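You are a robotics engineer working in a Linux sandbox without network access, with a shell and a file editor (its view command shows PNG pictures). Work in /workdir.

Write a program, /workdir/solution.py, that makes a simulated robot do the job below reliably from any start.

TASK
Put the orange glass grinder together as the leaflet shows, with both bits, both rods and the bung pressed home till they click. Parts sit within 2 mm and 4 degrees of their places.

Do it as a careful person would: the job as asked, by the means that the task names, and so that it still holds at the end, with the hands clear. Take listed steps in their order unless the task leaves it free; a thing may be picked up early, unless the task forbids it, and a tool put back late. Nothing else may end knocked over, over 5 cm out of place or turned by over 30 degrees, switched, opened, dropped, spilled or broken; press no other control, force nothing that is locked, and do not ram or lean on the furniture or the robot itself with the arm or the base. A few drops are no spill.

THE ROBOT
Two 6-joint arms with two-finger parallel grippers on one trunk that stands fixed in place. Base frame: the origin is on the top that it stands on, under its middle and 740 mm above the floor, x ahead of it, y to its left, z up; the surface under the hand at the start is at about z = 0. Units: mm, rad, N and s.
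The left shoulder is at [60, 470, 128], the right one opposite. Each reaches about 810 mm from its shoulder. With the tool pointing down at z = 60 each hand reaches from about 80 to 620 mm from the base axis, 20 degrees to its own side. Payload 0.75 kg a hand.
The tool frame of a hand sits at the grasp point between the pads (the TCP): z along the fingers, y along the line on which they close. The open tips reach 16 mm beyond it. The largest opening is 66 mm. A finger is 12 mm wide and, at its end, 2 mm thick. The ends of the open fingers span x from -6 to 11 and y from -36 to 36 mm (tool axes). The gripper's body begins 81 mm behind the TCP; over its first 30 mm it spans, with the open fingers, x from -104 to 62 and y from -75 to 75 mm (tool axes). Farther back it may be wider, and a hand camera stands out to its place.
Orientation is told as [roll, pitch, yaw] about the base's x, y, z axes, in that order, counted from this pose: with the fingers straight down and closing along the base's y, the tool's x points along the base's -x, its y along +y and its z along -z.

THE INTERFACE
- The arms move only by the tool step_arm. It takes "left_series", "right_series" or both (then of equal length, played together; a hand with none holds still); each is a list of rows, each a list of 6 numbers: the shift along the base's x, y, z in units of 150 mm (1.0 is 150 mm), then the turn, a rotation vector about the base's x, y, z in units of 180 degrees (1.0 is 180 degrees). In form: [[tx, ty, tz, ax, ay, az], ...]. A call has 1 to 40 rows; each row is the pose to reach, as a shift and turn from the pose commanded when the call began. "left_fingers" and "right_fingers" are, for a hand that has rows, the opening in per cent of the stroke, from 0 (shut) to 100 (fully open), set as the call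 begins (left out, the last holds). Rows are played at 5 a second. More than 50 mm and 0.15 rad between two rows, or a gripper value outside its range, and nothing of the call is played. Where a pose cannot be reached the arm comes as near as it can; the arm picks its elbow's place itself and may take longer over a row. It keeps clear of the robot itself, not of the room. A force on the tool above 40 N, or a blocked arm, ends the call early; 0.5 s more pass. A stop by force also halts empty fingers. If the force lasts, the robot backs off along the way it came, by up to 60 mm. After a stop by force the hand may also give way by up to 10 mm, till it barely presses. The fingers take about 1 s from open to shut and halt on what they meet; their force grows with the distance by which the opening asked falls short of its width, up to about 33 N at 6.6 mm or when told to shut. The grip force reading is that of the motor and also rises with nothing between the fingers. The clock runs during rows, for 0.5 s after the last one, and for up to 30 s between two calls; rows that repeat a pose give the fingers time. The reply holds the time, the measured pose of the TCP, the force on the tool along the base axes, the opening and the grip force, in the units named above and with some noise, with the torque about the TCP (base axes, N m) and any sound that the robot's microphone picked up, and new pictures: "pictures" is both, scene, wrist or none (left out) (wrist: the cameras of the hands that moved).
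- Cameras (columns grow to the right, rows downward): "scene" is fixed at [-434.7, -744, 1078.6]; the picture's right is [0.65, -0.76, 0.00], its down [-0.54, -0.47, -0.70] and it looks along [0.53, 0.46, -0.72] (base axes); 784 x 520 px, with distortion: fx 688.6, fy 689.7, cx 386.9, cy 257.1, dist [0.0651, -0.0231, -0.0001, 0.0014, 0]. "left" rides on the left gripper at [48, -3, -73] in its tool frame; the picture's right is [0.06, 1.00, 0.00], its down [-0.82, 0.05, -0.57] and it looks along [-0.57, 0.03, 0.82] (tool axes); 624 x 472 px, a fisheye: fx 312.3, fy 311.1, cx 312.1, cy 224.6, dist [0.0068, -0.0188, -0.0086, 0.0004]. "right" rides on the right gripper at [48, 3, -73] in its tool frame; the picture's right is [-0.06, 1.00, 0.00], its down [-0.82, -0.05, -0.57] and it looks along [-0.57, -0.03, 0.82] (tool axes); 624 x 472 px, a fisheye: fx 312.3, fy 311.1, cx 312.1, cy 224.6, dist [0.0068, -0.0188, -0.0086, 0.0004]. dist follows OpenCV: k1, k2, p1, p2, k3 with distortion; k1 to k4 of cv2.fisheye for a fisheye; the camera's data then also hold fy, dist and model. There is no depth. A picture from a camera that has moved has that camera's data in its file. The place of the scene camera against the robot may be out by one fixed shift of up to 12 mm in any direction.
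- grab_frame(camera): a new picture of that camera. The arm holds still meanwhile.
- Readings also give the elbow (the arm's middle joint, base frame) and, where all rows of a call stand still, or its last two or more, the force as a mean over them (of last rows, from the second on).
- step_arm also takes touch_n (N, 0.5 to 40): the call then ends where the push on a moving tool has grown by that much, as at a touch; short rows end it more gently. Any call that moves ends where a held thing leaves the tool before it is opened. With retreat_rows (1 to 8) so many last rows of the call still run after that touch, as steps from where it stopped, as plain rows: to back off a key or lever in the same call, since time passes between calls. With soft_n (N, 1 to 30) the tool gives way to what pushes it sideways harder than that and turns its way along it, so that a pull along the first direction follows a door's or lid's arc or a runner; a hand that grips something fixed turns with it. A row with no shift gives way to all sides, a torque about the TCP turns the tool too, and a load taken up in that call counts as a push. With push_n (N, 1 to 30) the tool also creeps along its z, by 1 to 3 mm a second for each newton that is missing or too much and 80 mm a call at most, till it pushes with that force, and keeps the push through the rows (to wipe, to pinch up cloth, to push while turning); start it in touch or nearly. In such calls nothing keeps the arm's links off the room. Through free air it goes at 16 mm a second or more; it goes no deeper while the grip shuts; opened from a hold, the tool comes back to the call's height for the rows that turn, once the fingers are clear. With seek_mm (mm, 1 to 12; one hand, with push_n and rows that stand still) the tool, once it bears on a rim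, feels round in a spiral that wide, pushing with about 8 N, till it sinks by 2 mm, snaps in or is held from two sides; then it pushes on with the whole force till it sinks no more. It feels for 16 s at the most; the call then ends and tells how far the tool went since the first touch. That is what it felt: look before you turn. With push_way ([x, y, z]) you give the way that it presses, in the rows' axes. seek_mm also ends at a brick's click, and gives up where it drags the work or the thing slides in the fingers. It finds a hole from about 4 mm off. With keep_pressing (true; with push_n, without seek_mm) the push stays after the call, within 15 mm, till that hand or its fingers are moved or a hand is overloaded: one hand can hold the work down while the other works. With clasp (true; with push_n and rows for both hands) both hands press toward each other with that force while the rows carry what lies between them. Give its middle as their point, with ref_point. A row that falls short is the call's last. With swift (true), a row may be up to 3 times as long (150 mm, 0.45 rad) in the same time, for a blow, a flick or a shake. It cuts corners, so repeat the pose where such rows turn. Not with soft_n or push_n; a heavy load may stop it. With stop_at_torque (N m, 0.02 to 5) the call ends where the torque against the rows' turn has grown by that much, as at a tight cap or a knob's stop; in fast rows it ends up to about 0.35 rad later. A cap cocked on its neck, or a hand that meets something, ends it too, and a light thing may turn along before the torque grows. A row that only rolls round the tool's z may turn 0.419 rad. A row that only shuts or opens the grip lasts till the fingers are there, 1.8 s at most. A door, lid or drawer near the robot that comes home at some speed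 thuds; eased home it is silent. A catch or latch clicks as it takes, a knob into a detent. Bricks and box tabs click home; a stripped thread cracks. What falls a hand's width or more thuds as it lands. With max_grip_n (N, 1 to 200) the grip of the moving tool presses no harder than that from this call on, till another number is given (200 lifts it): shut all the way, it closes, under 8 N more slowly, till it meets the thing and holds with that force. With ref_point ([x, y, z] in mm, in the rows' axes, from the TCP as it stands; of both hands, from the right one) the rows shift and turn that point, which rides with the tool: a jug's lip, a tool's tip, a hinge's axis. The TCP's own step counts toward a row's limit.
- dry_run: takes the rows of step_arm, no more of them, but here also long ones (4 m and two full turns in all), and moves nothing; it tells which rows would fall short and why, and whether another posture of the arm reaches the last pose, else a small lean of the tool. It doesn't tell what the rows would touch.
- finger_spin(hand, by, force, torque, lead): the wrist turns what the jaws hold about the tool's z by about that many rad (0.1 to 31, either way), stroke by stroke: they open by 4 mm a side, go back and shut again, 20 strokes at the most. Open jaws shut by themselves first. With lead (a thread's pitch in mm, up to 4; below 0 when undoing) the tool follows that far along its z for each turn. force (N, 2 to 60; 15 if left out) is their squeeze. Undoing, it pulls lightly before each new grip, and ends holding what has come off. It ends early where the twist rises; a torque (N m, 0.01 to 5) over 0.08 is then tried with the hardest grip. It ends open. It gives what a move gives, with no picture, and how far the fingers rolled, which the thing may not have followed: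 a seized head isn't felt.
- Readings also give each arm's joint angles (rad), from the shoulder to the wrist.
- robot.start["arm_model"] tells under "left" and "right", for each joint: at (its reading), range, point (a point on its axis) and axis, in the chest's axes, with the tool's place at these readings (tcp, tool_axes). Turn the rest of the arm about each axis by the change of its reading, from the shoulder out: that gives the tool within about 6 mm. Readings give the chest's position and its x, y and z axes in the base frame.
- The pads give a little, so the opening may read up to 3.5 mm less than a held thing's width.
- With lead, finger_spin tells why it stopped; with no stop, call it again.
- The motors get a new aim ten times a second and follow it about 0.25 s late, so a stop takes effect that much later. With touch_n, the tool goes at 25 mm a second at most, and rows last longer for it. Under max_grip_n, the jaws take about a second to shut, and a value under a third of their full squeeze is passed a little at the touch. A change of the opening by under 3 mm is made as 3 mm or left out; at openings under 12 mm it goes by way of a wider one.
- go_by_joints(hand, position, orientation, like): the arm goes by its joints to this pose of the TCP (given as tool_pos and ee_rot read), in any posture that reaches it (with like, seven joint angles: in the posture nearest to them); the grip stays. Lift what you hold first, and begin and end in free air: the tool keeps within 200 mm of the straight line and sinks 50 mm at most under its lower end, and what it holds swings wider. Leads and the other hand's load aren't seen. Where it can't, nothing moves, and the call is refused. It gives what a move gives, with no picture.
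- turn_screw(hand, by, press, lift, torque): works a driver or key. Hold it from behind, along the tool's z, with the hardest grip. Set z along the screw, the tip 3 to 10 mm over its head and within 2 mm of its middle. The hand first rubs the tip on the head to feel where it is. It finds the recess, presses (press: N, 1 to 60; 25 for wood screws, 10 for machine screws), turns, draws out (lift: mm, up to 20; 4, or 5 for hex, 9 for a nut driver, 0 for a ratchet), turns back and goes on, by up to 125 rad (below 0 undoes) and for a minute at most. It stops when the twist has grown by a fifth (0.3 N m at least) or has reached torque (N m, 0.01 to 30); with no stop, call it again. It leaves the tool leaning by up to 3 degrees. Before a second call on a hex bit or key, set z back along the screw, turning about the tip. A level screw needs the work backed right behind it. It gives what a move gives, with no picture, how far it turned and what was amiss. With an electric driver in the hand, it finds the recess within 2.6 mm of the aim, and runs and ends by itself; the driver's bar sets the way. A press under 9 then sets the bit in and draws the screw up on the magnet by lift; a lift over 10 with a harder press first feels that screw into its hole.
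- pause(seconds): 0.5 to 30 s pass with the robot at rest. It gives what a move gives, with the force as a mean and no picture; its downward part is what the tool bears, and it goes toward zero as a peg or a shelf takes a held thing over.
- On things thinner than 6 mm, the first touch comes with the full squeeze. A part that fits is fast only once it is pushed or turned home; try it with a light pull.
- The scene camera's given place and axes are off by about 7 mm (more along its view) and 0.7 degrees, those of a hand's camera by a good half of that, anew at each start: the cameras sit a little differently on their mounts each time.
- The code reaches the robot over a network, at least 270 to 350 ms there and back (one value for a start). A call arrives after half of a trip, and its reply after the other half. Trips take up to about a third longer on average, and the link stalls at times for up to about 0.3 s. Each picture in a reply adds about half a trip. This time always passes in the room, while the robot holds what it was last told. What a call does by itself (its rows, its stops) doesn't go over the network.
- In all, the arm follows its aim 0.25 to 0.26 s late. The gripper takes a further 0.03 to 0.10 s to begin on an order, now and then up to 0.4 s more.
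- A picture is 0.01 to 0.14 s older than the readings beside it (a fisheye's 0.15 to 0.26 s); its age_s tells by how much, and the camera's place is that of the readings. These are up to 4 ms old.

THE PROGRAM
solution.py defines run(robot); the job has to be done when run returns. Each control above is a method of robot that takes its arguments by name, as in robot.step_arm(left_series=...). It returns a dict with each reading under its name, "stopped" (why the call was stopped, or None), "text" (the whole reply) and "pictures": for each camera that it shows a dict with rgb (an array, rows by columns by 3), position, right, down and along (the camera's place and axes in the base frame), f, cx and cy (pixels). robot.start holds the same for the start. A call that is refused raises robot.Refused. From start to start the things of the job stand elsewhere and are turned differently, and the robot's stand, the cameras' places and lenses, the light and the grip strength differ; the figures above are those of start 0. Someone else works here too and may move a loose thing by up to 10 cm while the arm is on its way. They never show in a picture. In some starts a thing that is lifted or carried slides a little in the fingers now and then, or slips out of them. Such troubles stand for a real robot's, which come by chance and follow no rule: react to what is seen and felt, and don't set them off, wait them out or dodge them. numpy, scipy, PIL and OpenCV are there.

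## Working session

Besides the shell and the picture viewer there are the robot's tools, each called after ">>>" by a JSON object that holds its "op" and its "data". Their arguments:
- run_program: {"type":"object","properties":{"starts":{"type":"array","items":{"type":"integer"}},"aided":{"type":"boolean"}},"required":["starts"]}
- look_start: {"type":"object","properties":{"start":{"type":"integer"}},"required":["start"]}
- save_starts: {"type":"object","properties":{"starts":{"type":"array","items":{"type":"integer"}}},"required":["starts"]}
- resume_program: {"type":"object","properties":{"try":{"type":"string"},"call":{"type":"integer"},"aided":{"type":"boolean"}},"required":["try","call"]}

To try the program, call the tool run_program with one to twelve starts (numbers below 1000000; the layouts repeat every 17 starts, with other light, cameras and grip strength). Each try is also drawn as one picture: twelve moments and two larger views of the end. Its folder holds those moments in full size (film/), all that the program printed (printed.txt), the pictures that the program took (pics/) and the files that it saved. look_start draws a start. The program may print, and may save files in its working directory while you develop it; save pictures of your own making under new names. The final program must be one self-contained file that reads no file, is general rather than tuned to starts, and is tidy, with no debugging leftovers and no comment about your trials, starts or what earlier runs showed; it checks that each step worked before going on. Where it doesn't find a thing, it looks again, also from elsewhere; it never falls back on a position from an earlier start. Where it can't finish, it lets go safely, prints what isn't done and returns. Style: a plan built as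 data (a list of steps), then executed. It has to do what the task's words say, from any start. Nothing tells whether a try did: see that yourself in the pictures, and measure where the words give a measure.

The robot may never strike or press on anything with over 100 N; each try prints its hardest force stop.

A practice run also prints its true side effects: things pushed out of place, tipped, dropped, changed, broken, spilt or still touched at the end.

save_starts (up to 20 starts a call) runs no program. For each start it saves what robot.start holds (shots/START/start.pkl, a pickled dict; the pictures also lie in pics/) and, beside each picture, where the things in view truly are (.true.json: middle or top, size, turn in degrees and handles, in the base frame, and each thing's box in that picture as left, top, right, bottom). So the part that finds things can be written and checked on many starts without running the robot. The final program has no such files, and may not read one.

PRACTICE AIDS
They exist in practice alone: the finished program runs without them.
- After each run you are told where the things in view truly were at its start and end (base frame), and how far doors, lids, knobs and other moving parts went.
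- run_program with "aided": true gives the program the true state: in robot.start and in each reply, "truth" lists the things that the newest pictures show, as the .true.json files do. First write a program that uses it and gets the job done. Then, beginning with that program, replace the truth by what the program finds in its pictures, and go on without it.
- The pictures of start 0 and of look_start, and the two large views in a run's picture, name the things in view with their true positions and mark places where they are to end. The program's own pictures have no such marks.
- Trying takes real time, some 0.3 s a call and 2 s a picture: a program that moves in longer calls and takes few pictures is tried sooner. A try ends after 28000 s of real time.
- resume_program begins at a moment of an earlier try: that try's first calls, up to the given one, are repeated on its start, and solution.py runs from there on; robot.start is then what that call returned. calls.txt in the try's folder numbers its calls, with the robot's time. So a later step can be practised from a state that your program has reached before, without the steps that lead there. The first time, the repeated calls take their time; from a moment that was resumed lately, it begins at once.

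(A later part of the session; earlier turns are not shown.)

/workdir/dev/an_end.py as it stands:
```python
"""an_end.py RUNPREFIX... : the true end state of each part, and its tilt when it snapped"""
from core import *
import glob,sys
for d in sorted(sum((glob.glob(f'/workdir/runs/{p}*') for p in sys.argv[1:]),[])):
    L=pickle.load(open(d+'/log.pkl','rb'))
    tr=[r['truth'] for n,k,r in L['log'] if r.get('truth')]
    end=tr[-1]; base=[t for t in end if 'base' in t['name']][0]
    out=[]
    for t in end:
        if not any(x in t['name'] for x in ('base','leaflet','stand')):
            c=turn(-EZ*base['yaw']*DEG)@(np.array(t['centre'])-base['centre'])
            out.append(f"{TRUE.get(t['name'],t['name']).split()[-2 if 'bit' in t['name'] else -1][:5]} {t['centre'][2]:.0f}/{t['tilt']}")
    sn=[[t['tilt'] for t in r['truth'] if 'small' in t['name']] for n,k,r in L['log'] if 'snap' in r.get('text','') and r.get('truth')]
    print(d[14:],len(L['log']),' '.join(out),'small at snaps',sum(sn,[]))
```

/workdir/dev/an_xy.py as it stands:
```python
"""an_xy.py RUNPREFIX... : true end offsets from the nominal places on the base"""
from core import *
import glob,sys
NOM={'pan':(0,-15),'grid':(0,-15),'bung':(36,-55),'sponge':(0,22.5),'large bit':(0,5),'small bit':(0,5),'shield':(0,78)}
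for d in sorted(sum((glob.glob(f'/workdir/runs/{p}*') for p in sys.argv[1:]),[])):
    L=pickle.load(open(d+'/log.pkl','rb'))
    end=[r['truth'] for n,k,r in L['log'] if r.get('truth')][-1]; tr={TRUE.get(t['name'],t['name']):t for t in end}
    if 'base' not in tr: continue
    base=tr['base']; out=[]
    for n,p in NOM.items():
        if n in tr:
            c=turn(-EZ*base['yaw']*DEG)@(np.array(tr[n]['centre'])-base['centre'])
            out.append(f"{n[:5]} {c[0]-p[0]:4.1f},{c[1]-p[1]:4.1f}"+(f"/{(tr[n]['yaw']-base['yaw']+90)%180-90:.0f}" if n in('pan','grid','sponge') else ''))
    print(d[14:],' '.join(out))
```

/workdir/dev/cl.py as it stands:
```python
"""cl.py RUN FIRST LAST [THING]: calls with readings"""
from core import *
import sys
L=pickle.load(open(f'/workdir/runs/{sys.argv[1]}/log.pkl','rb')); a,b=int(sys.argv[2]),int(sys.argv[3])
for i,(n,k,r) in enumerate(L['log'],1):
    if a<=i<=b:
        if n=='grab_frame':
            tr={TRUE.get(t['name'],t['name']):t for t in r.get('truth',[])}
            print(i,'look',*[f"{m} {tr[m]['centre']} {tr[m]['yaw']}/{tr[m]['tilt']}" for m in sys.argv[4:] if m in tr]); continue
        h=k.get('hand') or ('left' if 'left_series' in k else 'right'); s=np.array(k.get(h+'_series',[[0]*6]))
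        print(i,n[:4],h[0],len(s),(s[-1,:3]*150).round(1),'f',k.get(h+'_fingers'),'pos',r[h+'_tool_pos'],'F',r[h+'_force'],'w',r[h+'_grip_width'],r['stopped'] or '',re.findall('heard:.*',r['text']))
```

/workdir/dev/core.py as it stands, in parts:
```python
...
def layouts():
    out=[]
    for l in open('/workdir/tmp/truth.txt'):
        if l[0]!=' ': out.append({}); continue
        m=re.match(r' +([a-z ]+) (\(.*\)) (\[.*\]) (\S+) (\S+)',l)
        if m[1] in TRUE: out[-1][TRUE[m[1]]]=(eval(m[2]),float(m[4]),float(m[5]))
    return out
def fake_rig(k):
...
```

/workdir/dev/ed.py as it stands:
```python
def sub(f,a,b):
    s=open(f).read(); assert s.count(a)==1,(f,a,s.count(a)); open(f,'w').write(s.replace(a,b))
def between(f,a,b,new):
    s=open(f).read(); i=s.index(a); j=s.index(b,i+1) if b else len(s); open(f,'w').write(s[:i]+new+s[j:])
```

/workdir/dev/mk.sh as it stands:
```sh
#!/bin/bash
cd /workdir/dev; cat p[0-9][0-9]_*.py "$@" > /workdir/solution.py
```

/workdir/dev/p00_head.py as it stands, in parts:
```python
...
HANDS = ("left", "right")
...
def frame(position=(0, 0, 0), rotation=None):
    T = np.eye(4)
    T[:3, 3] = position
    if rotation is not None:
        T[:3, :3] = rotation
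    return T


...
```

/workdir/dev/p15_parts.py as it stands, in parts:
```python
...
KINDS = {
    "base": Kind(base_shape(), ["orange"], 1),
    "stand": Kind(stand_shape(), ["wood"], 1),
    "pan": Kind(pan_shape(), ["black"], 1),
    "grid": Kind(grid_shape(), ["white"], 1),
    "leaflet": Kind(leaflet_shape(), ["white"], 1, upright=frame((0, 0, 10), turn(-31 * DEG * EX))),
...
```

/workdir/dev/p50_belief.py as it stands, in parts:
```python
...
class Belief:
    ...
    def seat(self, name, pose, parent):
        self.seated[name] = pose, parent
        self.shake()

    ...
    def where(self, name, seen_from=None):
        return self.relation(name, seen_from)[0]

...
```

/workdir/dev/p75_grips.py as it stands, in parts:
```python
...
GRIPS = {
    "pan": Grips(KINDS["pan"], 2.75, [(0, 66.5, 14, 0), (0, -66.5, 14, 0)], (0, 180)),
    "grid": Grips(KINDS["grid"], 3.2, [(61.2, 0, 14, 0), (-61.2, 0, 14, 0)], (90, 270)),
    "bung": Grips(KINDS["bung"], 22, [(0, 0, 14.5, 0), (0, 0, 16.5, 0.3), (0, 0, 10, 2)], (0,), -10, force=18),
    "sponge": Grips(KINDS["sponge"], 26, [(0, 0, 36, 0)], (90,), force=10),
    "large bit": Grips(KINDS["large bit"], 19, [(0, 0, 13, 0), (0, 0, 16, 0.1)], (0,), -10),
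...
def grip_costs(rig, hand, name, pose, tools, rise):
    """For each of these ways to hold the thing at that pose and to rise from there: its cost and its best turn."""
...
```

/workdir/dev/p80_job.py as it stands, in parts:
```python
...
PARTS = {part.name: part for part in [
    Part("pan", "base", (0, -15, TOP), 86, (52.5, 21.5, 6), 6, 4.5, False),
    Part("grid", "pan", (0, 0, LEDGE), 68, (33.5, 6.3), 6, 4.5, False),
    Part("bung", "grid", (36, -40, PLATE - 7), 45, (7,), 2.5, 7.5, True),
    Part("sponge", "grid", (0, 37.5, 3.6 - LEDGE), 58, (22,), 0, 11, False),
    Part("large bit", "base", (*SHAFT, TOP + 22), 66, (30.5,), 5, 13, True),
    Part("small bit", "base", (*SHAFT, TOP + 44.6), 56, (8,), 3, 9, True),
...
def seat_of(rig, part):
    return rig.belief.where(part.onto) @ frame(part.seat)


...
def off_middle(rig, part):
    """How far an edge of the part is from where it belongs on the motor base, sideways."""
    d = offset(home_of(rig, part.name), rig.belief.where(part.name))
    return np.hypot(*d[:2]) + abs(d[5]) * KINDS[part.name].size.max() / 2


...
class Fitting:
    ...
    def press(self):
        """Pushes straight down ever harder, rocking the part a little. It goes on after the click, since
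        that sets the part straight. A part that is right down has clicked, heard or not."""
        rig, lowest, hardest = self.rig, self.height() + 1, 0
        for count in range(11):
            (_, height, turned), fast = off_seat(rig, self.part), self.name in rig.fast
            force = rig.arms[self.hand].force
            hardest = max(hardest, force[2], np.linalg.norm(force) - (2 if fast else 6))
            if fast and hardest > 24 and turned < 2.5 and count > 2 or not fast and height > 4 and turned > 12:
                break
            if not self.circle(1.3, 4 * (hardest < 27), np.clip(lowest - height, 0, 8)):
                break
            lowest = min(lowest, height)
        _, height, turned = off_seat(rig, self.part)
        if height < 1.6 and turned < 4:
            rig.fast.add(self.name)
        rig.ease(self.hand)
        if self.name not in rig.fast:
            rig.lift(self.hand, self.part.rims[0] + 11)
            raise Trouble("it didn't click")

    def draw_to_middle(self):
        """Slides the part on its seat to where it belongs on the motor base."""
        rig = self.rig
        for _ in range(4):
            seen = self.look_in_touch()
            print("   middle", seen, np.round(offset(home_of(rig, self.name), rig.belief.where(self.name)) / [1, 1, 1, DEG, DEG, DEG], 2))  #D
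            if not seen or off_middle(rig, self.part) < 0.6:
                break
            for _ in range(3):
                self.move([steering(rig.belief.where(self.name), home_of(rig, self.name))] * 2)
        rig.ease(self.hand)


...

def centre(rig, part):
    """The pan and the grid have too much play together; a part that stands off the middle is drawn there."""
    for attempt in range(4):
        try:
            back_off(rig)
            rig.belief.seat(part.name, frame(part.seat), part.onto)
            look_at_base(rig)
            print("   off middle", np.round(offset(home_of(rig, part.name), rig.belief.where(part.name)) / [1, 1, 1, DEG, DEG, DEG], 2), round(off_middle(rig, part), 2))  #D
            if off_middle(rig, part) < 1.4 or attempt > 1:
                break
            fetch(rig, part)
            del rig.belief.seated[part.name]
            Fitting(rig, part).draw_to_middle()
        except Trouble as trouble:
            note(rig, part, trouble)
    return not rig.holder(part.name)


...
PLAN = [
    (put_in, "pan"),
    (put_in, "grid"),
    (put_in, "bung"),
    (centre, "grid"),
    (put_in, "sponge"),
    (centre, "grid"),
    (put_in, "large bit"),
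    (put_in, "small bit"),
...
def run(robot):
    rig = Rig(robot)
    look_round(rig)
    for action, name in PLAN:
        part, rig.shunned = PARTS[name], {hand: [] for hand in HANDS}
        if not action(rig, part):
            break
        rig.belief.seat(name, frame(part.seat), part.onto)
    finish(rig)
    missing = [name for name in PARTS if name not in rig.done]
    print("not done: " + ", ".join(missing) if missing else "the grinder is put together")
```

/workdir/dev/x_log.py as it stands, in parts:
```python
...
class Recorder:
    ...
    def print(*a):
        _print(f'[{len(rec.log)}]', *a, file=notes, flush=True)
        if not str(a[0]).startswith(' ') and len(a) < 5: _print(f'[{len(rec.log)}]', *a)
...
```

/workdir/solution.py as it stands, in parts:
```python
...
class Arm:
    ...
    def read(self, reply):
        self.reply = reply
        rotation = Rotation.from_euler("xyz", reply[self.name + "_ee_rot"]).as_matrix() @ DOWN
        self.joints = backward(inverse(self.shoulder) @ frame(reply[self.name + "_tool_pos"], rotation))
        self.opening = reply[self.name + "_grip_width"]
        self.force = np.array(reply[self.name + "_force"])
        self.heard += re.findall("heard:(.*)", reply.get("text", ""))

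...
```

```bash
cd /workdir/dev; export OMP_NUM_THREADS=1; cat > /tmp/t15.py <<'EOF'
import sys; sys.path.insert(0,'/workdir/dev')
from core import *
for k in (15,3):
    rig=fake_rig(k); b=rig.belief
    print({n:(v[0],v[1],v[2]) for n,v in layouts()[k].items()})
    for n in ('pan','grid'): b.seat(n,frame(PARTS[n].seat),PARTS[n].onto)
    p=PARTS['bung']; g=GRIPS['bung']
    for hand in HANDS:
        costs,first=grip_costs(rig,hand,'bung',b.where('bung'),g.tools,p.rise)
        more,last=grip_costs(rig,hand,'bung',seat_of(rig,p),g.tools,p.rise)
        print(hand); print(costs.reshape(3,-1).round(1)); print(more.reshape(3,-1).round(1))
EOF
python /tmp/t15.py; ls /workdir/runs | grep -E "start(15|3)$"
```

```text
{'stand': ((393.0, 241.0, 16.0), -89.0, 0.0), 'bung': ((356.0, 128.0, 10.0), 138.0, 45.0), 'leaflet': ((552.0, -31.0, 133.0), -86.0, 0.0), 'base': ((206.0, 21.0, 63.0), -169.0, 0.0), 'pan': ((194.0, 285.0, 13.0), -14.0, 0.0), 'grid': ((292.0, -180.0, 12.0), 92.0, 0.0), 'large bit': ((407.0, -142.0, 11.0), 40.0, 0.0), 'small bit': ((311.0, -295.0, 15.0), 125.0, 0.0), 'sponge': ((235.0, -320.0, 23.0), 25.0, 0.0)}
left
[[ inf  inf  inf  inf  inf  inf  inf  inf  inf  inf  inf  inf  inf  inf  inf  inf  inf  inf  inf  inf  inf  inf  inf]
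 [ inf 16.4  inf  inf  inf  inf  inf  inf  inf  inf  inf  inf  inf  inf  inf  inf  inf  inf  inf  inf  inf  inf  inf]
 [ inf  inf  inf  inf  inf  inf  inf  inf  inf  inf  inf  inf  inf  inf  inf  inf  inf  inf  inf  inf  inf  inf  inf]]
[[ 2.1  2.6  2.6  2.1  1.2  0.8  0.5  0.3  0.1  0.3  0.4  0.6  0.7  0.8  0.8  0.8  0.8  inf  inf  inf  inf  inf  inf]
 [ 0.4  0.4  0.3  0.3  0.2  0.1  0.   0.   0.   0.   0.   0.1  0.1  0.1  0.1  0.1  0.2  inf  inf  inf  inf  inf  inf]
 [ inf  inf  inf  inf  inf  inf  inf 13.3 10.5 12.8 14.7  inf  inf  inf  inf  inf  inf  inf  inf  inf  inf  inf  inf]]
right
[[inf inf inf inf inf inf inf inf inf inf inf inf inf inf inf inf inf inf inf inf inf inf inf]
 [inf inf inf inf inf inf inf inf inf inf inf inf inf inf inf inf inf inf inf inf inf inf inf]
 [inf inf inf inf inf inf inf inf inf inf inf inf inf inf inf inf inf inf inf inf inf inf inf]]
[[ inf 10.1  2.6  2.1  1.2  0.8  0.5  0.3  0.7  0.5  0.5  0.6  0.8  0.8  9.4  inf  inf  inf  inf  inf  inf  inf  inf]
 [ inf  2.8  0.3  0.3  0.2  0.1  0.   0.   0.7  0.3  0.1  0.1  0.1  0.3  6.8  inf  inf  inf  inf  inf  inf  inf  inf]
 [ inf  inf  inf  inf  inf  inf  inf 13.3 11.1 12.9 14.8  inf  inf  inf  inf  inf  inf  inf  inf  inf  inf  inf  inf]]
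{'stand': ((389.0, 237.0, 16.0), -91.0, 0.0), 'bung': ((436.0, 185.0, 11.0), 87.0, 90.0), 'leaflet': ((519.0, -232.0, 133.0), -91.0, 0.0), 'base': ((171.0, -6.0, 63.0), 173.0, 0.0), 'pan': ((208.0, 193.0, 13.0), 90.0, 0.0), 'grid': ((258.0, -251.0, 12.0), -114.0, 0.0), 'large bit': ((206.0, -418.0, 11.0), 91.0, 0.0), 'small bit': ((135.0, -176.0, 15.0), 34.0, 0.0), 'sponge': ((63.0, -240.0, 23.0), -165.0, 0.0)}
left
[[1.1 5.7 inf inf inf inf inf inf inf inf inf inf inf inf inf 2.5 1.2 0.  0.3 1.3 0.7 inf inf]
 [1.2 5.7 inf inf inf inf inf inf inf inf inf inf inf inf inf 7.5 1.3 0.  0.3 1.3 0.7 inf inf]
 [1.  2.2 inf inf inf inf inf inf inf inf inf inf inf inf 8.9 2.2 1.1 0.  0.5 1.2 0.7 inf inf]]
[[ 2.1  2.6  2.6  2.2  1.3  0.8  0.5  0.3  0.1  0.3  0.4  0.6  0.7  0.8  0.8  0.8  0.8  inf  inf  inf  inf  inf  inf]
 [ 0.4  0.4  0.3  0.3  0.2  0.1  0.   0.   0.   0.   0.   0.1  0.1  0.1  0.1  0.1  0.2  inf  inf  inf  inf  inf  inf]
 [ inf  inf  inf  inf  inf  inf  inf 13.4 10.5 12.8 14.7  inf  inf  inf  inf  inf  inf  inf  inf  inf  inf  inf  inf]]
right
[[inf inf inf inf inf inf inf inf inf inf inf inf inf inf inf inf inf inf inf inf inf inf inf]
 [inf inf inf inf inf inf inf inf inf inf inf inf inf inf inf inf inf inf inf inf inf inf inf]
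 [inf inf inf inf inf inf inf inf inf inf inf inf inf inf inf inf inf inf inf inf inf inf inf]]
[[ inf 10.7  2.6  2.1  1.2  0.8  0.5  0.3  0.3  0.4  0.5  0.6  0.7  0.8  1.4  1.6  inf  inf  inf  inf  inf  inf  inf]
 [ inf  2.8  0.3  0.3  0.2  0.1  0.   0.   0.3  0.1  0.1  0.1  0.1  0.1  0.7  0.8  inf  inf  inf  inf  inf  inf  inf]
 [ inf  inf  inf  inf  inf  inf  inf 13.4 10.7 12.9 14.8  inf  inf  inf  inf  inf  inf  inf  inf  inf  inf  inf  inf]]
007_start15
007_start3
017_start3
018_start3
019_start15
020_start3
030_start3
```

>>> {"op": "look_start", "data": {"start": 15}}

```text
clock: 0.0
left_tool_pos: [328.5, 132.9, 249.6]
left_ee_rot: [0.009, 0.009, -0.002]
left_force: [0.3, 1.3, -0.9]
left_moment: [0.02, 0.04, 0.0]
left_grip_width: 65.9
left_finger_force: 0.0
left_joint angles: [0.897, 0.269, 0.0, 1.14, 0.002, 1.745, 0.895]
left_elbow: [146.0, 363.2, 401.0]
right_tool_pos: [341.1, -95.5, 248.7]
right_ee_rot: [-0.01, 0.007, 0.002]
right_force: [0.1, 0.2, -0.1]
right_moment: [-0.01, 0.01, 0.02]
right_grip_width: 65.9
right_finger_force: 0.2
right_joint angles: [0.927, 0.433, 0.0, 0.89, 0.0, 1.831, 0.925]
right_elbow: [167.9, -326.0, 374.7]
chest position: [-0.2, 0.0, 128.1]
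chest axes: [[1.0, 0.0, 0.0], [0.0, 1.0, 0.0], [0.0, 0.0, 1.0]]
pictures: runs/031_start15/pics/000_scene.png, runs/031_start15/pics/000_right.png, runs/031_start15/pics/000_left.png
```

```bash
cd /workdir/runs; grep -n "bung" 019_start15/notes.txt | head -20; cat 019_start15/printed.txt | head -30
```

```text
24:[214] bung left 0.06 tilt -7 at [ 0.  0. 16.] False
25:[218] bung: lost sight of it on the way down
26:[221] bung left 1.39 tilt -53 at [ 0.  0. 16.] False
29:[247]    close bung [14.35  0.88  0.09  0.27]
[163] grid: it went askew
[218] bung: lost sight of it on the way down
[621] the grinder is put together
```

View /workdir/runs/031_start15/pics/000_left.png

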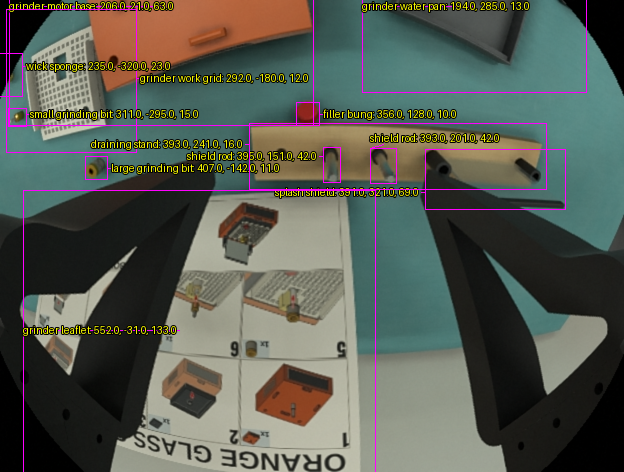

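```bash
cd /workdir/dev; ./mk.sh x_log.py; python -c "import ast;ast.parse(open('/workdir/solution.py').read())"
```

```text
(no output)
```

>>> {"op": "run_program", "data": {"starts": [32,5,6,7], "aided": true}}

```text
start 32: the program ran to its end; ended at 1296 s after 723 calls; force stops 0; side effects: none; picture: runs/032_start32/film.png
truly, at the start (base frame, mm): grinder motor base middle [206.0, 21.0, 63.0], turned -169.0 degrees; grinder water pan middle [194.0, 285.0, 13.0], turned -14.0 degrees; grinder work grid middle [292.0, -180.0, 12.0], turned 92.0 degrees; wick sponge middle [235.0, -320.0, 23.0], turned 25.0 degrees; splash shield middle [391.0, 321.0, 69.0], turned -89.0 degrees; large grinding bit middle [407.0, -142.0, 11.0], turned 40.0 degrees; small grinding bit middle [311.0, -295.0, 15.0], turned 125.0 degrees; filler bung middle [356.0, 128.0, 10.0], turned 138.0 degrees; shield rod middle [393.0, 201.0, 42.0], turned -89.0 degrees; shield rod middle [395.0, 151.0, 42.0], turned -89.0 degrees; draining stand middle [393.0, 241.0, 16.0], turned -89.0 degrees; grinder leaflet middle [552.0, -31.0, 133.0], turned -86.0 degrees
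truly, at the end (base frame, mm): grinder motor base middle [206.0, 21.0, 63.0], turned -169.0 degrees; grinder water pan middle [203.0, 36.0, 85.0], turned -169.0 degrees; grinder work grid middle [204.0, 36.0, 103.0], turned -169.0 degrees; wick sponge middle [211.0, -1.0, 99.0], turned 11.0 degrees; splash shield middle [221.0, -55.0, 133.0], turned -169.0 degrees; large grinding bit middle [207.0, 16.0, 105.0], turned 8.0 degrees; small grinding bit middle [207.0, 16.0, 131.0], turned 169.0 degrees; filler bung middle [160.0, 68.0, 101.0], turned -179.0 degrees; shield rod middle [280.0, -44.0, 96.0], turned -156.0 degrees; shield rod middle [163.0, -67.0, 96.0], turned -92.0 degrees; draining stand middle [389.0, 245.0, 16.0], turned -89.0 degrees
[723] the grinder is put together

start 5: the program ran to its end; ended at 1189 s after 620 calls; force stops 0; side effects: none; picture: runs/032_start5/film.png
truly, at the start (base frame, mm): grinder motor base middle [191.0, -59.0, 63.0], turned -79.0 degrees; grinder water pan middle [137.0, 271.0, 13.0], turned -174.0 degrees; grinder work grid middle [199.0, -271.0, 12.0], turned -76.0 degrees; wick sponge middle [350.0, -232.0, 23.0], turned 84.0 degrees; splash shield middle [381.0, 346.0, 69.0], turned -109.0 degrees; large grinding bit middle [174.0, -392.0, 11.0], turned -74.0 degrees; small grinding bit middle [321.0, -285.0, 15.0], turned 98.0 degrees; filler bung middle [123.0, 90.0, 10.0], turned -45.0 degrees; shield rod middle [341.0, 233.0, 42.0], turned -109.0 degrees; shield rod middle [324.0, 185.0, 42.0], turned -109.0 degrees; grinder leaflet middle [517.0, -269.0, 133.0], turned -97.0 degrees; draining stand middle [354.0, 270.0, 16.0], turned -109.0 degrees
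truly, at the end (base frame, mm): grinder motor base middle [191.0, -59.0, 63.0], turned -79.0 degrees; grinder water pan middle [177.0, -62.0, 85.0], turned -79.0 degrees; grinder work grid middle [177.0, -61.0, 103.0], turned -80.0 degrees; wick sponge middle [214.0, -55.0, 99.0], turned -80.0 degrees; splash shield middle [268.0, -44.0, 133.0], turned -79.0 degrees; large grinding bit middle [196.0, -58.0, 105.0], turned 123.0 degrees; small grinding bit middle [196.0, -58.0, 131.0], turned 76.0 degrees; filler bung middle [144.0, -104.0, 101.0], turned -79.0 degrees; shield rod middle [257.0, 15.0, 96.0], turned -154.0 degrees; shield rod middle [279.0, -103.0, 96.0], turned -180.0 degrees; draining stand middle [351.0, 272.0, 16.0], turned -110.0 degrees; grinder leaflet middle [517.0, -269.0, 133.0], turned -97.0 degrees
[620] the grinder is put together

start 6: the program ran to its end; ended at 1299 s after 715 calls; force stops 0; side effects: none; picture: runs/032_start6/film.png
truly, at the start (base frame, mm): grinder motor base middle [252.0, -98.0, 63.0], turned -6.0 degrees; grinder water pan middle [157.0, 198.0, 13.0], turned -95.0 degrees; grinder work grid middle [323.0, -408.0, 12.0], turned -128.0 degrees; wick sponge middle [382.0, -87.0, 23.0], turned -9.0 degrees; splash shield middle [319.0, 344.0, 69.0], turned -88.0 degrees; large grinding bit middle [151.0, -267.0, 11.0], turned 116.0 degrees; small grinding bit middle [395.0, -205.0, 15.0], turned -44.0 degrees; filler bung middle [401.0, -34.0, 10.0], turned 37.0 degrees; shield rod middle [324.0, 224.0, 42.0], turned -88.0 degrees; shield rod middle [326.0, 174.0, 42.0], turned -88.0 degrees; grinder leaflet middle [565.0, -228.0, 133.0], turned -101.0 degrees; draining stand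 middle [322.0, 264.0, 16.0], turned -88.0 degrees
truly, at the end (base frame, mm): grinder motor base middle [252.0, -98.0, 63.0], turned -6.0 degrees; grinder water pan middle [251.0, -113.0, 85.0], turned -6.0 degrees; grinder work grid middle [251.0, -113.0, 103.0], turned -5.0 degrees; wick sponge middle [255.0, -77.0, 99.0], turned -5.0 degrees; splash shield middle [260.0, -21.0, 133.0], turned -6.0 degrees; large grinding bit middle [252.0, -93.0, 105.0], turned 82.0 degrees; small grinding bit middle [252.0, -93.0, 131.0], turned -29.0 degrees; filler bung middle [283.0, -157.0, 101.0], turned 28.0 degrees; shield rod middle [200.0, -15.0, 96.0], turned -171.0 degrees; shield rod middle [319.0, -27.0, 96.0], turned -80.0 degrees; draining stand middle [320.0, 267.0, 16.0], turned -88.0 degrees; grinder leaflet middle [565.0, -228.0, 133.0], turned -101.0 degrees
[715] the grinder is put together

start 7: the program ran to its end; ended at 1612 s after 833 calls; force stops 0; side effects: none; picture: runs/032_start7/film.png
truly, at the start (base frame, mm): grinder motor base middle [291.0, -43.0, 63.0], turned -95.0 degrees; grinder water pan middle [170.0, 274.0, 13.0], turned -129.0 degrees; grinder work grid middle [199.0, -241.0, 12.0], turned -43.0 degrees; wick sponge middle [263.0, -438.0, 23.0], turned -38.0 degrees; splash shield middle [432.0, 329.0, 69.0], turned -81.0 degrees; small grinding bit middle [218.0, -418.0, 15.0], turned -119.0 degrees; filler bung middle [458.0, 41.0, 10.0], turned 0.0 degrees; shield rod middle [450.0, 210.0, 42.0], turned -81.0 degrees; shield rod middle [457.0, 161.0, 42.0], turned -81.0 degrees; draining stand middle [444.0, 250.0, 16.0], turned -81.0 degrees; grinder leaflet middle [611.0, -89.0, 133.0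], turned -90.0 degrees
truly, at the end (base frame, mm): grinder motor base middle [292.0, -42.0, 63.0], turned -94.0 degrees; grinder water pan middle [277.0, -41.0, 85.0], turned -94.0 degrees; grinder work grid middle [277.0, -40.0, 103.0], turned -94.0 degrees; wick sponge middle [314.0, -42.0, 99.0], turned 86.0 degrees; splash shield middle [370.0, -48.0, 133.0], turned -94.0 degrees; large grinding bit middle [297.0, -43.0, 105.0], turned 16.0 degrees; small grinding bit middle [297.0, -43.0, 131.0], turned 29.0 degrees; filler bung middle [234.0, -73.0, 101.0], turned -14.0 degrees; shield rod middle [374.0, 12.0, 96.0], turned -124.0 degrees; shield rod middle [365.0, -108.0, 96.0], turned 176.0 degrees; draining stand middle [440.0, 252.0, 16.0], turned -82.0 degrees
[392] large bit: it didn't click
[496] large bit: it didn't go in
[833] the grinder is put together
```

```bash
cd /workdir/dev; export OMP_NUM_THREADS=1; python an_end.py 032; python an_xy.py 032; cd ../runs; for s in 32 5 6 7; do echo == $s; grep -E "middle|^\[[0-9]+\] [a-z]" 032_start$s/notes.txt; done
```

```text
032_start32 723 pan 85/0 grid 103/0 spong 99/0 shiel 133/0 large 105/0 small 131/1 bung 101/1 rod 96/0 rod 96/0 small at snaps [0, 0, 1, 1, 1]
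032_start5 620 pan 85/0 grid 103/0 spong 99/0 shiel 133/0 large 105/0 small 131/1 bung 101/0 rod 96/0 rod 96/0 small at snaps [0, 0, 4, 1, 1]
032_start6 715 pan 85/0 grid 103/0 spong 99/0 shiel 133/0 large 105/0 small 131/1 bung 101/0 rod 96/0 rod 96/0 small at snaps [0, 0, 3, 1, 1]
032_start7 833 pan 85/0 grid 103/0 spong 99/0 shiel 133/0 large 105/0 small 131/1 bung 101/0 rod 96/0 rod 96/0 small at snaps [0, 0, 4, 1, 1]
032_start32 pan  0.1,-0.3/0 grid -0.9,-0.1/0 bung  0.2, 0.1 spong -0.7, 0.0/0 large -0.0, 0.1 small -0.0, 0.1
032_start5 pan  0.3, 0.7/0 grid -0.7, 0.9/-1 bung -0.8, 0.3 spong  0.5, 0.8/-1 large -0.0, 0.1 small -0.0, 0.1
032_start6 pan  0.6,-0.0/0 grid  0.6,-0.0/1 bung  1.0,-0.4 spong  0.8,-1.3/1 large -0.5,-0.0 small -0.5,-0.0
032_start7 pan  0.0,-0.0/0 grid -0.9,-0.1/0 bung -1.0,-0.7 spong -1.5,-0.6/0 large  0.6, 0.1 small  0.6, 0.1
== 32
[16] pan left -0.22 tilt 0 at [  0. -66.  14.] False
[93] grid right 0.14 tilt 0 at [61.  0. 14.] False
[160] bung left 1.36 tilt -53 at [ 0.  0. 16.] False
[224]    off middle [ 0.96 -1.1   0.11  0.   -0.04  0.03] 1.5
[226] grid left -0.03 tilt 0 at [61.  0. 14.] False
[243]    middle True [ 1.51 -1.38  0.73  0.12  0.11  0.17]
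[247]    middle True [ 1.08 -0.9   0.67  0.13  0.16  0.28]
[251]    middle True [-0.09  0.55  0.68  0.13 -0.02  0.02]
[257]    off middle [-0.05  0.34  0.21  0.01  0.01 -0.01] 0.36
[260] sponge right -0.23 tilt -7 at [ 0.  0. 36.] False
[307]    off middle [-0.3  -0.03  0.22  0.02 -0.01  0.04] 0.35
[309] large bit left 0.59 tilt -38 at [ 0.  0. 16.] False
[399] small bit right -0.07 tilt -7 at [ 0.  0. 10.] False
[491] first rod left -0.28 tilt -15 at [ 0.  0. 33.] False
[559] second rod left -0.26 tilt -15 at [ 0.  0. 33.] False
[620] shield left 2.47 tilt -45 at [ 0.  0. 93.] True
[656] shield right -0.0 tilt -15 at [ 0.  0. 93.] False
[723] the grinder is put together
== 5
[30] pan left -0.02 tilt -7 at [ 0. 66. 14.] False
[119] grid right -0.03 tilt 0 at [61.  0. 14.] False
[183] bung left 0.04 tilt -15 at [ 0.  0. 16.] False
[265]    off middle [ 0.02  0.43  0.21  0.07 -0.02 -0.22] 0.68
[267] sponge right -0.24 tilt 0 at [ 0.  0. 36.] False
[316]    off middle [ 0.11  0.64  0.22  0.11  0.06 -0.26] 0.94
[318] large bit right 0.96 tilt -38 at [ 0.  0. 16.] False
[377] small bit right -0.06 tilt -7 at [ 0.  0. 10.] False
[439] first rod left -0.24 tilt -22 at [ 0.  0. 33.] False
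[505] second rod left -0.28 tilt -15 at [ 0.  0. 33.] False
[560] shield left -0.01 tilt -22 at [ 0.  0. 93.] False
[620] the grinder is put together
== 6
[19] pan left 0.28 tilt -15 at [ 0. 66. 14.] False
[186] grid right -0.04 tilt 0 at [61.  0. 14.] False
[248] bung right 0.0 tilt 0 at [ 0.  0. 14.] False
[308]    off middle [ 0.39  0.48  0.11  0.08 -0.06 -0.07] 0.7
[310] sponge right -0.1 tilt 0 at [ 0.  0. 36.] False
[357]    off middle [ 0.55 -0.08  0.16  0.05 -0.05  0.05] 0.61
[359] large bit right -0.23 tilt -15 at [ 0.  0. 13.] False
[420] small bit right -0.07 tilt -7 at [ 0.  0. 10.] False
[499] first rod left -0.28 tilt -15 at [ 0.  0. 33.] False
[561] second rod left -0.26 tilt -15 at [ 0.  0. 33.] False
[620] shield left 0.45 tilt -30 at [ 0.  0. 93.] False
[715] the grinder is put together
== 7
[41] pan left 0.31 tilt 22 at [ 0. 66. 14.] False
[126] grid right -0.03 tilt 0 at [61.  0. 14.] False
[193] bung left 0.02 tilt -15 at [ 0.  0. 16.] False
[275]    off middle [-0.96  0.06  0.21  0.07 -0.01 -0.23] 1.22
[277] sponge right -0.21 tilt 0 at [ 0.  0. 36.] False
[324]    off middle [-1.01  0.07  0.25  0.12  0.07  0.02] 1.03
[326] large bit right -0.23 tilt -15 at [ 0.  0. 13.] False
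[392] large bit: it didn't click
[410] large bit left 0.07 tilt -22 at [ 0.  0. 16.] False
[496] large bit: it didn't go in
[562] small bit right 0.42 tilt 7 at [ 0.  0. 10.] False
[638] first rod left 0.04 tilt -38 at [ 0.  0. 33.] False
[704] second rod left -0.27 tilt -15 at [ 0.  0. 33.] False
[769] shield left 0.5 tilt -38 at [ 0.  0. 93.] False
[833] the grinder is put together
```

```bash
cd /workdir/runs; awk '/large bit (left|right)/{p=1} /small bit (left|right)/{p=0} p' 032_start7/notes.txt | cut -c1-150
```

```text
[326] large bit right -0.23 tilt -15 at [ 0.  0. 13.] False
[332]    close right [25.48  0.71  0.51  0.3 ]
[343]    grasp [ 0.55 -1.28  0.23]
[353]    close large bit [13.8   0.38  0.36  0.1 ]
[356]       only ['stand', 'grid', 'large bit']
[357]    rim 30.5 [0.41 3.09 0.25]
[361]       only ['stand', 'grid', 'large bit']
[366]    felt [0.1 5.7 0.1] [-1.  -1.1 17.9]
[368]       only ['grid', 'large bit']
[368]    seen [0.1 5.8 0.7] 
[370]       only ['grid', 'large bit']
[370]    circle 1.3 4 [0.1 5.8 0.8] [-1.8 -5.4 -0.8]  
[372]       only ['grid', 'large bit']
[372]    circle 1.3 4 [0.1 5.8 0.9] [0.7 2.8 9.8]  
[374]       only ['grid', 'large bit']
[374]    circle 1.3 4 [0.1 5.6 0.8] [ 1.9  4.2 15.5]  
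[376]       only ['grid', 'large bit']
[376]    circle 1.3 4 [0.2 4.4 0.6] [ 1.9  5.6 15.3]  
[378]       only ['grid', 'large bit']
[378]    circle 1.3 4 [0.2 4.  0.1] [ 0.  -0.4 14.7]  
[380]       only ['grid', 'large bit']
[380]    circle 1.3 4 [0.3 4.3 1. ] [ 0.  -0.9 17. ]  
[382]       only ['grid', 'large bit']
[382]    circle 1.3 4 [0.4 4.  1.2] [ 3.8  9.4 26.2]  
[384]       only ['grid', 'large bit']
[384]    circle 1.3 4 [0.3 4.2 1.3] [ 3.8  8.  32. ]  
[386]       only ['grid', 'large bit']
[386]    circle 1.3 0 [0.3 4.3 1.3] [ 1.5  3.5 27.6]  
[388]       only ['grid', 'large bit']
[388]    circle 1.3 0 [0.3 4.3 1.4] [ 4.1  9.3 32.3]  
[390]       only ['grid', 'large bit']
[390]    circle 1.3 0 [0.3 4.3 1.4] [ 4.3  8.7 32. ]  
[392] large bit: it didn't click
[399]    close large bit [22.43  1.25 -0.5   0.18]
[410] large bit left 0.07 tilt -22 at [ 0.  0. 16.] False
[416]    close left [23.76  0.27  0.82  0.21]
[426]    grasp [ 0.43 -0.28  0.48]
[437]    close large bit [12.25  1.12  0.89  0.27]
[442]    circle 1.5 1 [ 0.4 38.7  0.7] [ 2.5 -5.9 -1.6]  
[444]    circle 2 1 [ 0.3 40.6  0.8] [  5.7 -15.2   3.1]  
[446]    circle 2.5 1 [ 1.  44.1  1.2] [  3.9 -11.5   2.7]  
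[448]    circle 3 1 [ 2.1 41.7  0.8] [-3.  11.  -5.7]  
[450]    circle 3.5 1 [ 0.7 40.6  1.2] [ 1.9 -3.4  0.5]  
[452]    circle 4 1 [ 1.2 42.2  1.4] [ 2.4 -6.2  2.8]  
[454]    circle 5 1 [ 1.8 41.   0.9] [-0.1  1.2 -0.4]  
[454]    felt [ 1.8 41.   0.9] [-0.1  1.2 -0.4]
[456]    seen [ 2.1 40.9  0.9] 
[462]    close large bit [ 9.84  1.11 -4.17  0.42]
[467]    rim 30.5 [0.3  2.84 0.5 ]
[472]    felt [ 0.5 14.3  0.7] [ 1.1 -8.7  9.1]
[474]       only ['stand', 'grid', 'large bit']
[474]    seen [ 0.6 14.4  1.3] 
[480]    close large bit [10.33  1.72  2.38  0.48]
[487]    rim 30.5 [0.19 1.68 0.26]
[493]    felt [ 0.7 15.1  0.9] [  5.4 -15.9   7.5]
[495]    seen [ 0.7 14.8  0.9] 
[496] large bit: it didn't go in
[504]    close large bit [ 9.32  0.81 -0.59  0.29]
[510]    rim 30.5 [0.1  1.57 0.27]
[518]    felt [ 0.7 15.1  1. ] [  4.7 -17.7   5.9]
[520]    seen [ 0.6 14.9  1.1] 
[526]    close large bit [ 8.02  1.23 -1.83  0.31]
[533]    rim 30.5 [0.41 2.15 0.48]
[541]    felt [0.6 7.  0.5] [  2.5 -13.1  12.1]
[543]       only ['stand', 'grid', 'large bit']
[543]    seen [0.4 7.2 0.5] 
[545]       only ['stand', 'grid', 'large bit']
[545]    circle 1.3 4 [0.3 7.1 0.6] [-0.2 -1.5  3.9]  
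[547]       only ['stand', 'grid', 'large bit']
[547]    circle 1.3 4 [0.3 6.9 0.6] [ 2.3 -6.9 11.1]  
[549]       only ['stand', 'grid', 'large bit']
[549]    circle 1.3 4 [0.3 6.2 0.6] [-0.2  1.4  8.7]  
[551]       only ['stand', 'grid', 'large bit']
[551]    circle 1.3 4 [0.4 0.6 0.8] [-0.9  5.3  8.1] CLICK 
[553]       only ['stand', 'grid', 'large bit']
[553]    circle 1.3 4 [0.3 0.6 0.5] [ 1.6 -3.3 21.2] CLICK 
[555]       only ['stand', 'grid', 'large bit']
[555]    circle 1.3 4 [0.4 0.6 0.2] [ 0.6 -4.5 24.8] CLICK 
[559]    after True [0.53 0.75 0.29]
```

```bash
cd /workdir/dev; export OMP_NUM_THREADS=1; python cl.py 032_start7 466 476 "large bit" | cut -c1-220; python sv.py 032_start7 470 476 1; cat sv.py | head -30
```

```text
466 look large bit [297.0, -43.0, 138.0] 6.0/1
467 step l 2 [ 0.5 -0.  -0. ] f None pos [300.9, -35.8, 152.2] F [-2.1, 3.6, 1.1] w 17.5  []
468 step l 2 [ 0.   0.2 -2.5] f None pos [300.9, -35.9, 150.4] F [1.5, -6.2, 6.6] w 17.5  []
469 step l 2 [ 0.   0.3 -2.5] f None pos [300.8, -35.9, 145.6] F [3.0, -6.4, 3.6] w 17.5  []
470 look large bit [297.0, -44.0, 131.0] 6.0/1
471 step l 2 [-0.2  0.2 -7. ] f None pos [300.9, -35.5, 136.3] F [2.3, -8.0, 4.1] w 17.5  []
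472 step l 2 [-0.2  0.1 -6.3] f None pos [300.9, -35.8, 133.3] F [1.1, -8.7, 9.1] w 17.5  []
473 go_b l 1 [0 0 0] f None pos [300.9, -35.8, 133.3] F [2.4, -8.9, 3.5] w 17.5  []
474 look large bit [297.0, -44.0, 119.0] 7.0/1
475 step l 10 [-1.1  0.1 31.7] f None pos [299.5, -35.6, 174.3] F [-5.9, 18.8, -6.5] w 17.5  []
476 look large bit [295.0, -43.0, 160.0] 7.0/2
470 l stand 0.83 0.92 s98 x0 | base 0.62 0.71 s40 x0 | grid 0.86 0.83 s374 x0 | large bit 0.72 0.09 s58 x0 |
474 l stand 0.84 0.98 s92 x0 | grid 0.83 0.84 s358 x0 | large bit 0.70 0.19 s53 x1 |
476 l stand 0.83 0.95 s106 x1 | base 0.60 0.60 s90 x17 | grid 0.86 0.81 s360 x14 | large bit 0.85 0.25 s68 x0 |
"""sv.py RUN FIRST LAST [scale] : contact sheet of the looks between two call numbers"""
from core import *
import sys
L=pickle.load(open(f'/workdir/runs/{sys.argv[1]}/log.pkl','rb')); a,b=int(sys.argv[2]),int(sys.argv[3]); sc=float(sys.argv[4]) if len(sys.argv)>4 else 1
ims=[]
for v in L['views']:
    if a<=v['call']<=b:
        im=cv2.imdecode(L['log'][v['call']-1][2]['pictures'][v['hand']]['rgb'],1)[:,:,::-1]
        im=cv2.resize(cv2.convertScaleAbs(im,alpha=1.4),None,fx=sc,fy=sc,interpolation=cv2.INTER_CUBIC if sc>1 else cv2.INTER_AREA)
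        for n in v['notes']:
            if n['px'] is not None:
                for p,m in zip(n['px'],n['merit']):
                    q=(p+.5)*sc-.5; cv2.circle(im,(int(q[0]*8),int(q[1]*8)),int(5+2*sc),((0,255,0) if n['ok'] else (0,255,255)) if m>.3 else (255,0,255),-1,cv2.LINE_AA,3)
        cv2.putText(im,str(v['call']),(5,22),0,.7,(255,255,255),2)
        if len(sys.argv)>5: im=im[:int(330*sc),int(112*sc):int(512*sc)]; cv2.putText(im,str(v['call']),(5,22),0,.7,(255,255,255),2)
        ims.append(im)
        print(v['call'],v['hand'][0],*[f"{n['name']}{'' if n['ok'] else '!!'} {n['score']:.2f} {n['agreement']:.2f} s{n['support']:.0f} x{n['surprise']:.0f} |" for n in v['notes']])
cv2.imwrite('/workdir/tmp/a.png',grid_(ims,max(1,min(len(ims),int(1950/ims[0].shape[1])))))
```

View /workdir/tmp/a.png

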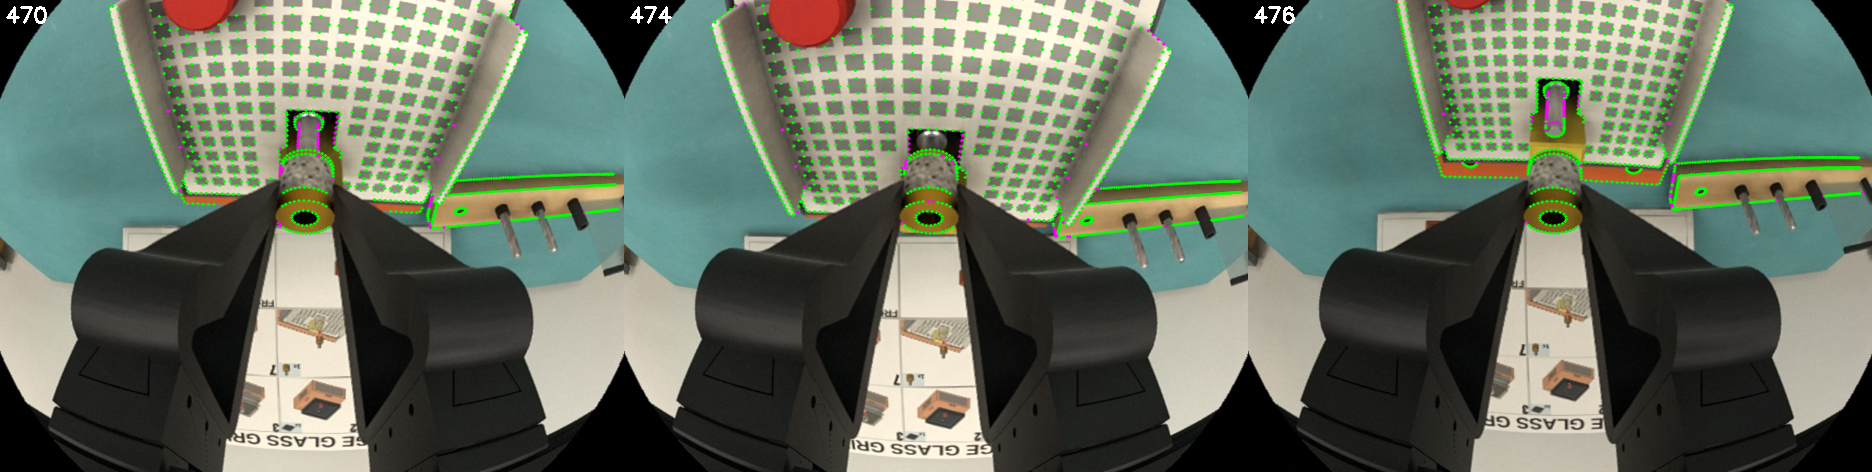

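```bash
cd /workdir/dev; export OMP_NUM_THREADS=1; python - <<'EOF'
from ed import *
f="p80_job.py"
sub(f, """    \"\"\"How far an edge of the part is from where it belongs on the motor base, sideways.\"\"\"
""", """    \"\"\"How far the part is from where it belongs on the motor base, shift and turn taken together, in mm.\"\"\"
""")
sub(f, "abs(d[5]) * KINDS[part.name].size.max() / 2", "abs(d[5]) * KINDS[part.name].size.max() / 4")
sub(f, "off_middle(rig, self.part) < 0.6", "off_middle(rig, self.part) < 0.5")
sub(f, "def centre(rig, part):", "def centre(rig, part, limit):")
sub(f, "a part that stands off the middle is drawn there.", "a part that stands so many mm off the middle is drawn there.")
sub(f, "if off_middle(rig, part) < 1.4 or attempt > 1:", "if off_middle(rig, part) < limit or attempt > 1:")
sub(f, """    (centre, "grid"),
    (put_in, "sponge"),
    (centre, "grid"),
""", """    (centre, "grid", 0.75),
    (put_in, "sponge"),
    (centre, "grid", 1.3),
""")
sub(f, "for action, name in PLAN:", "for action, name, *details in PLAN:")
sub(f, "if not action(rig, part):", "if not action(rig, part, *details):")
sub(f, "66, (30.5,), 5, 13, True", "66, (30.5,), 5, 18, True")
sub(f, "for count in range(11):", "for count in range(13):")
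EOF
./mk.sh x_log.py
```

```text
(no output)
```

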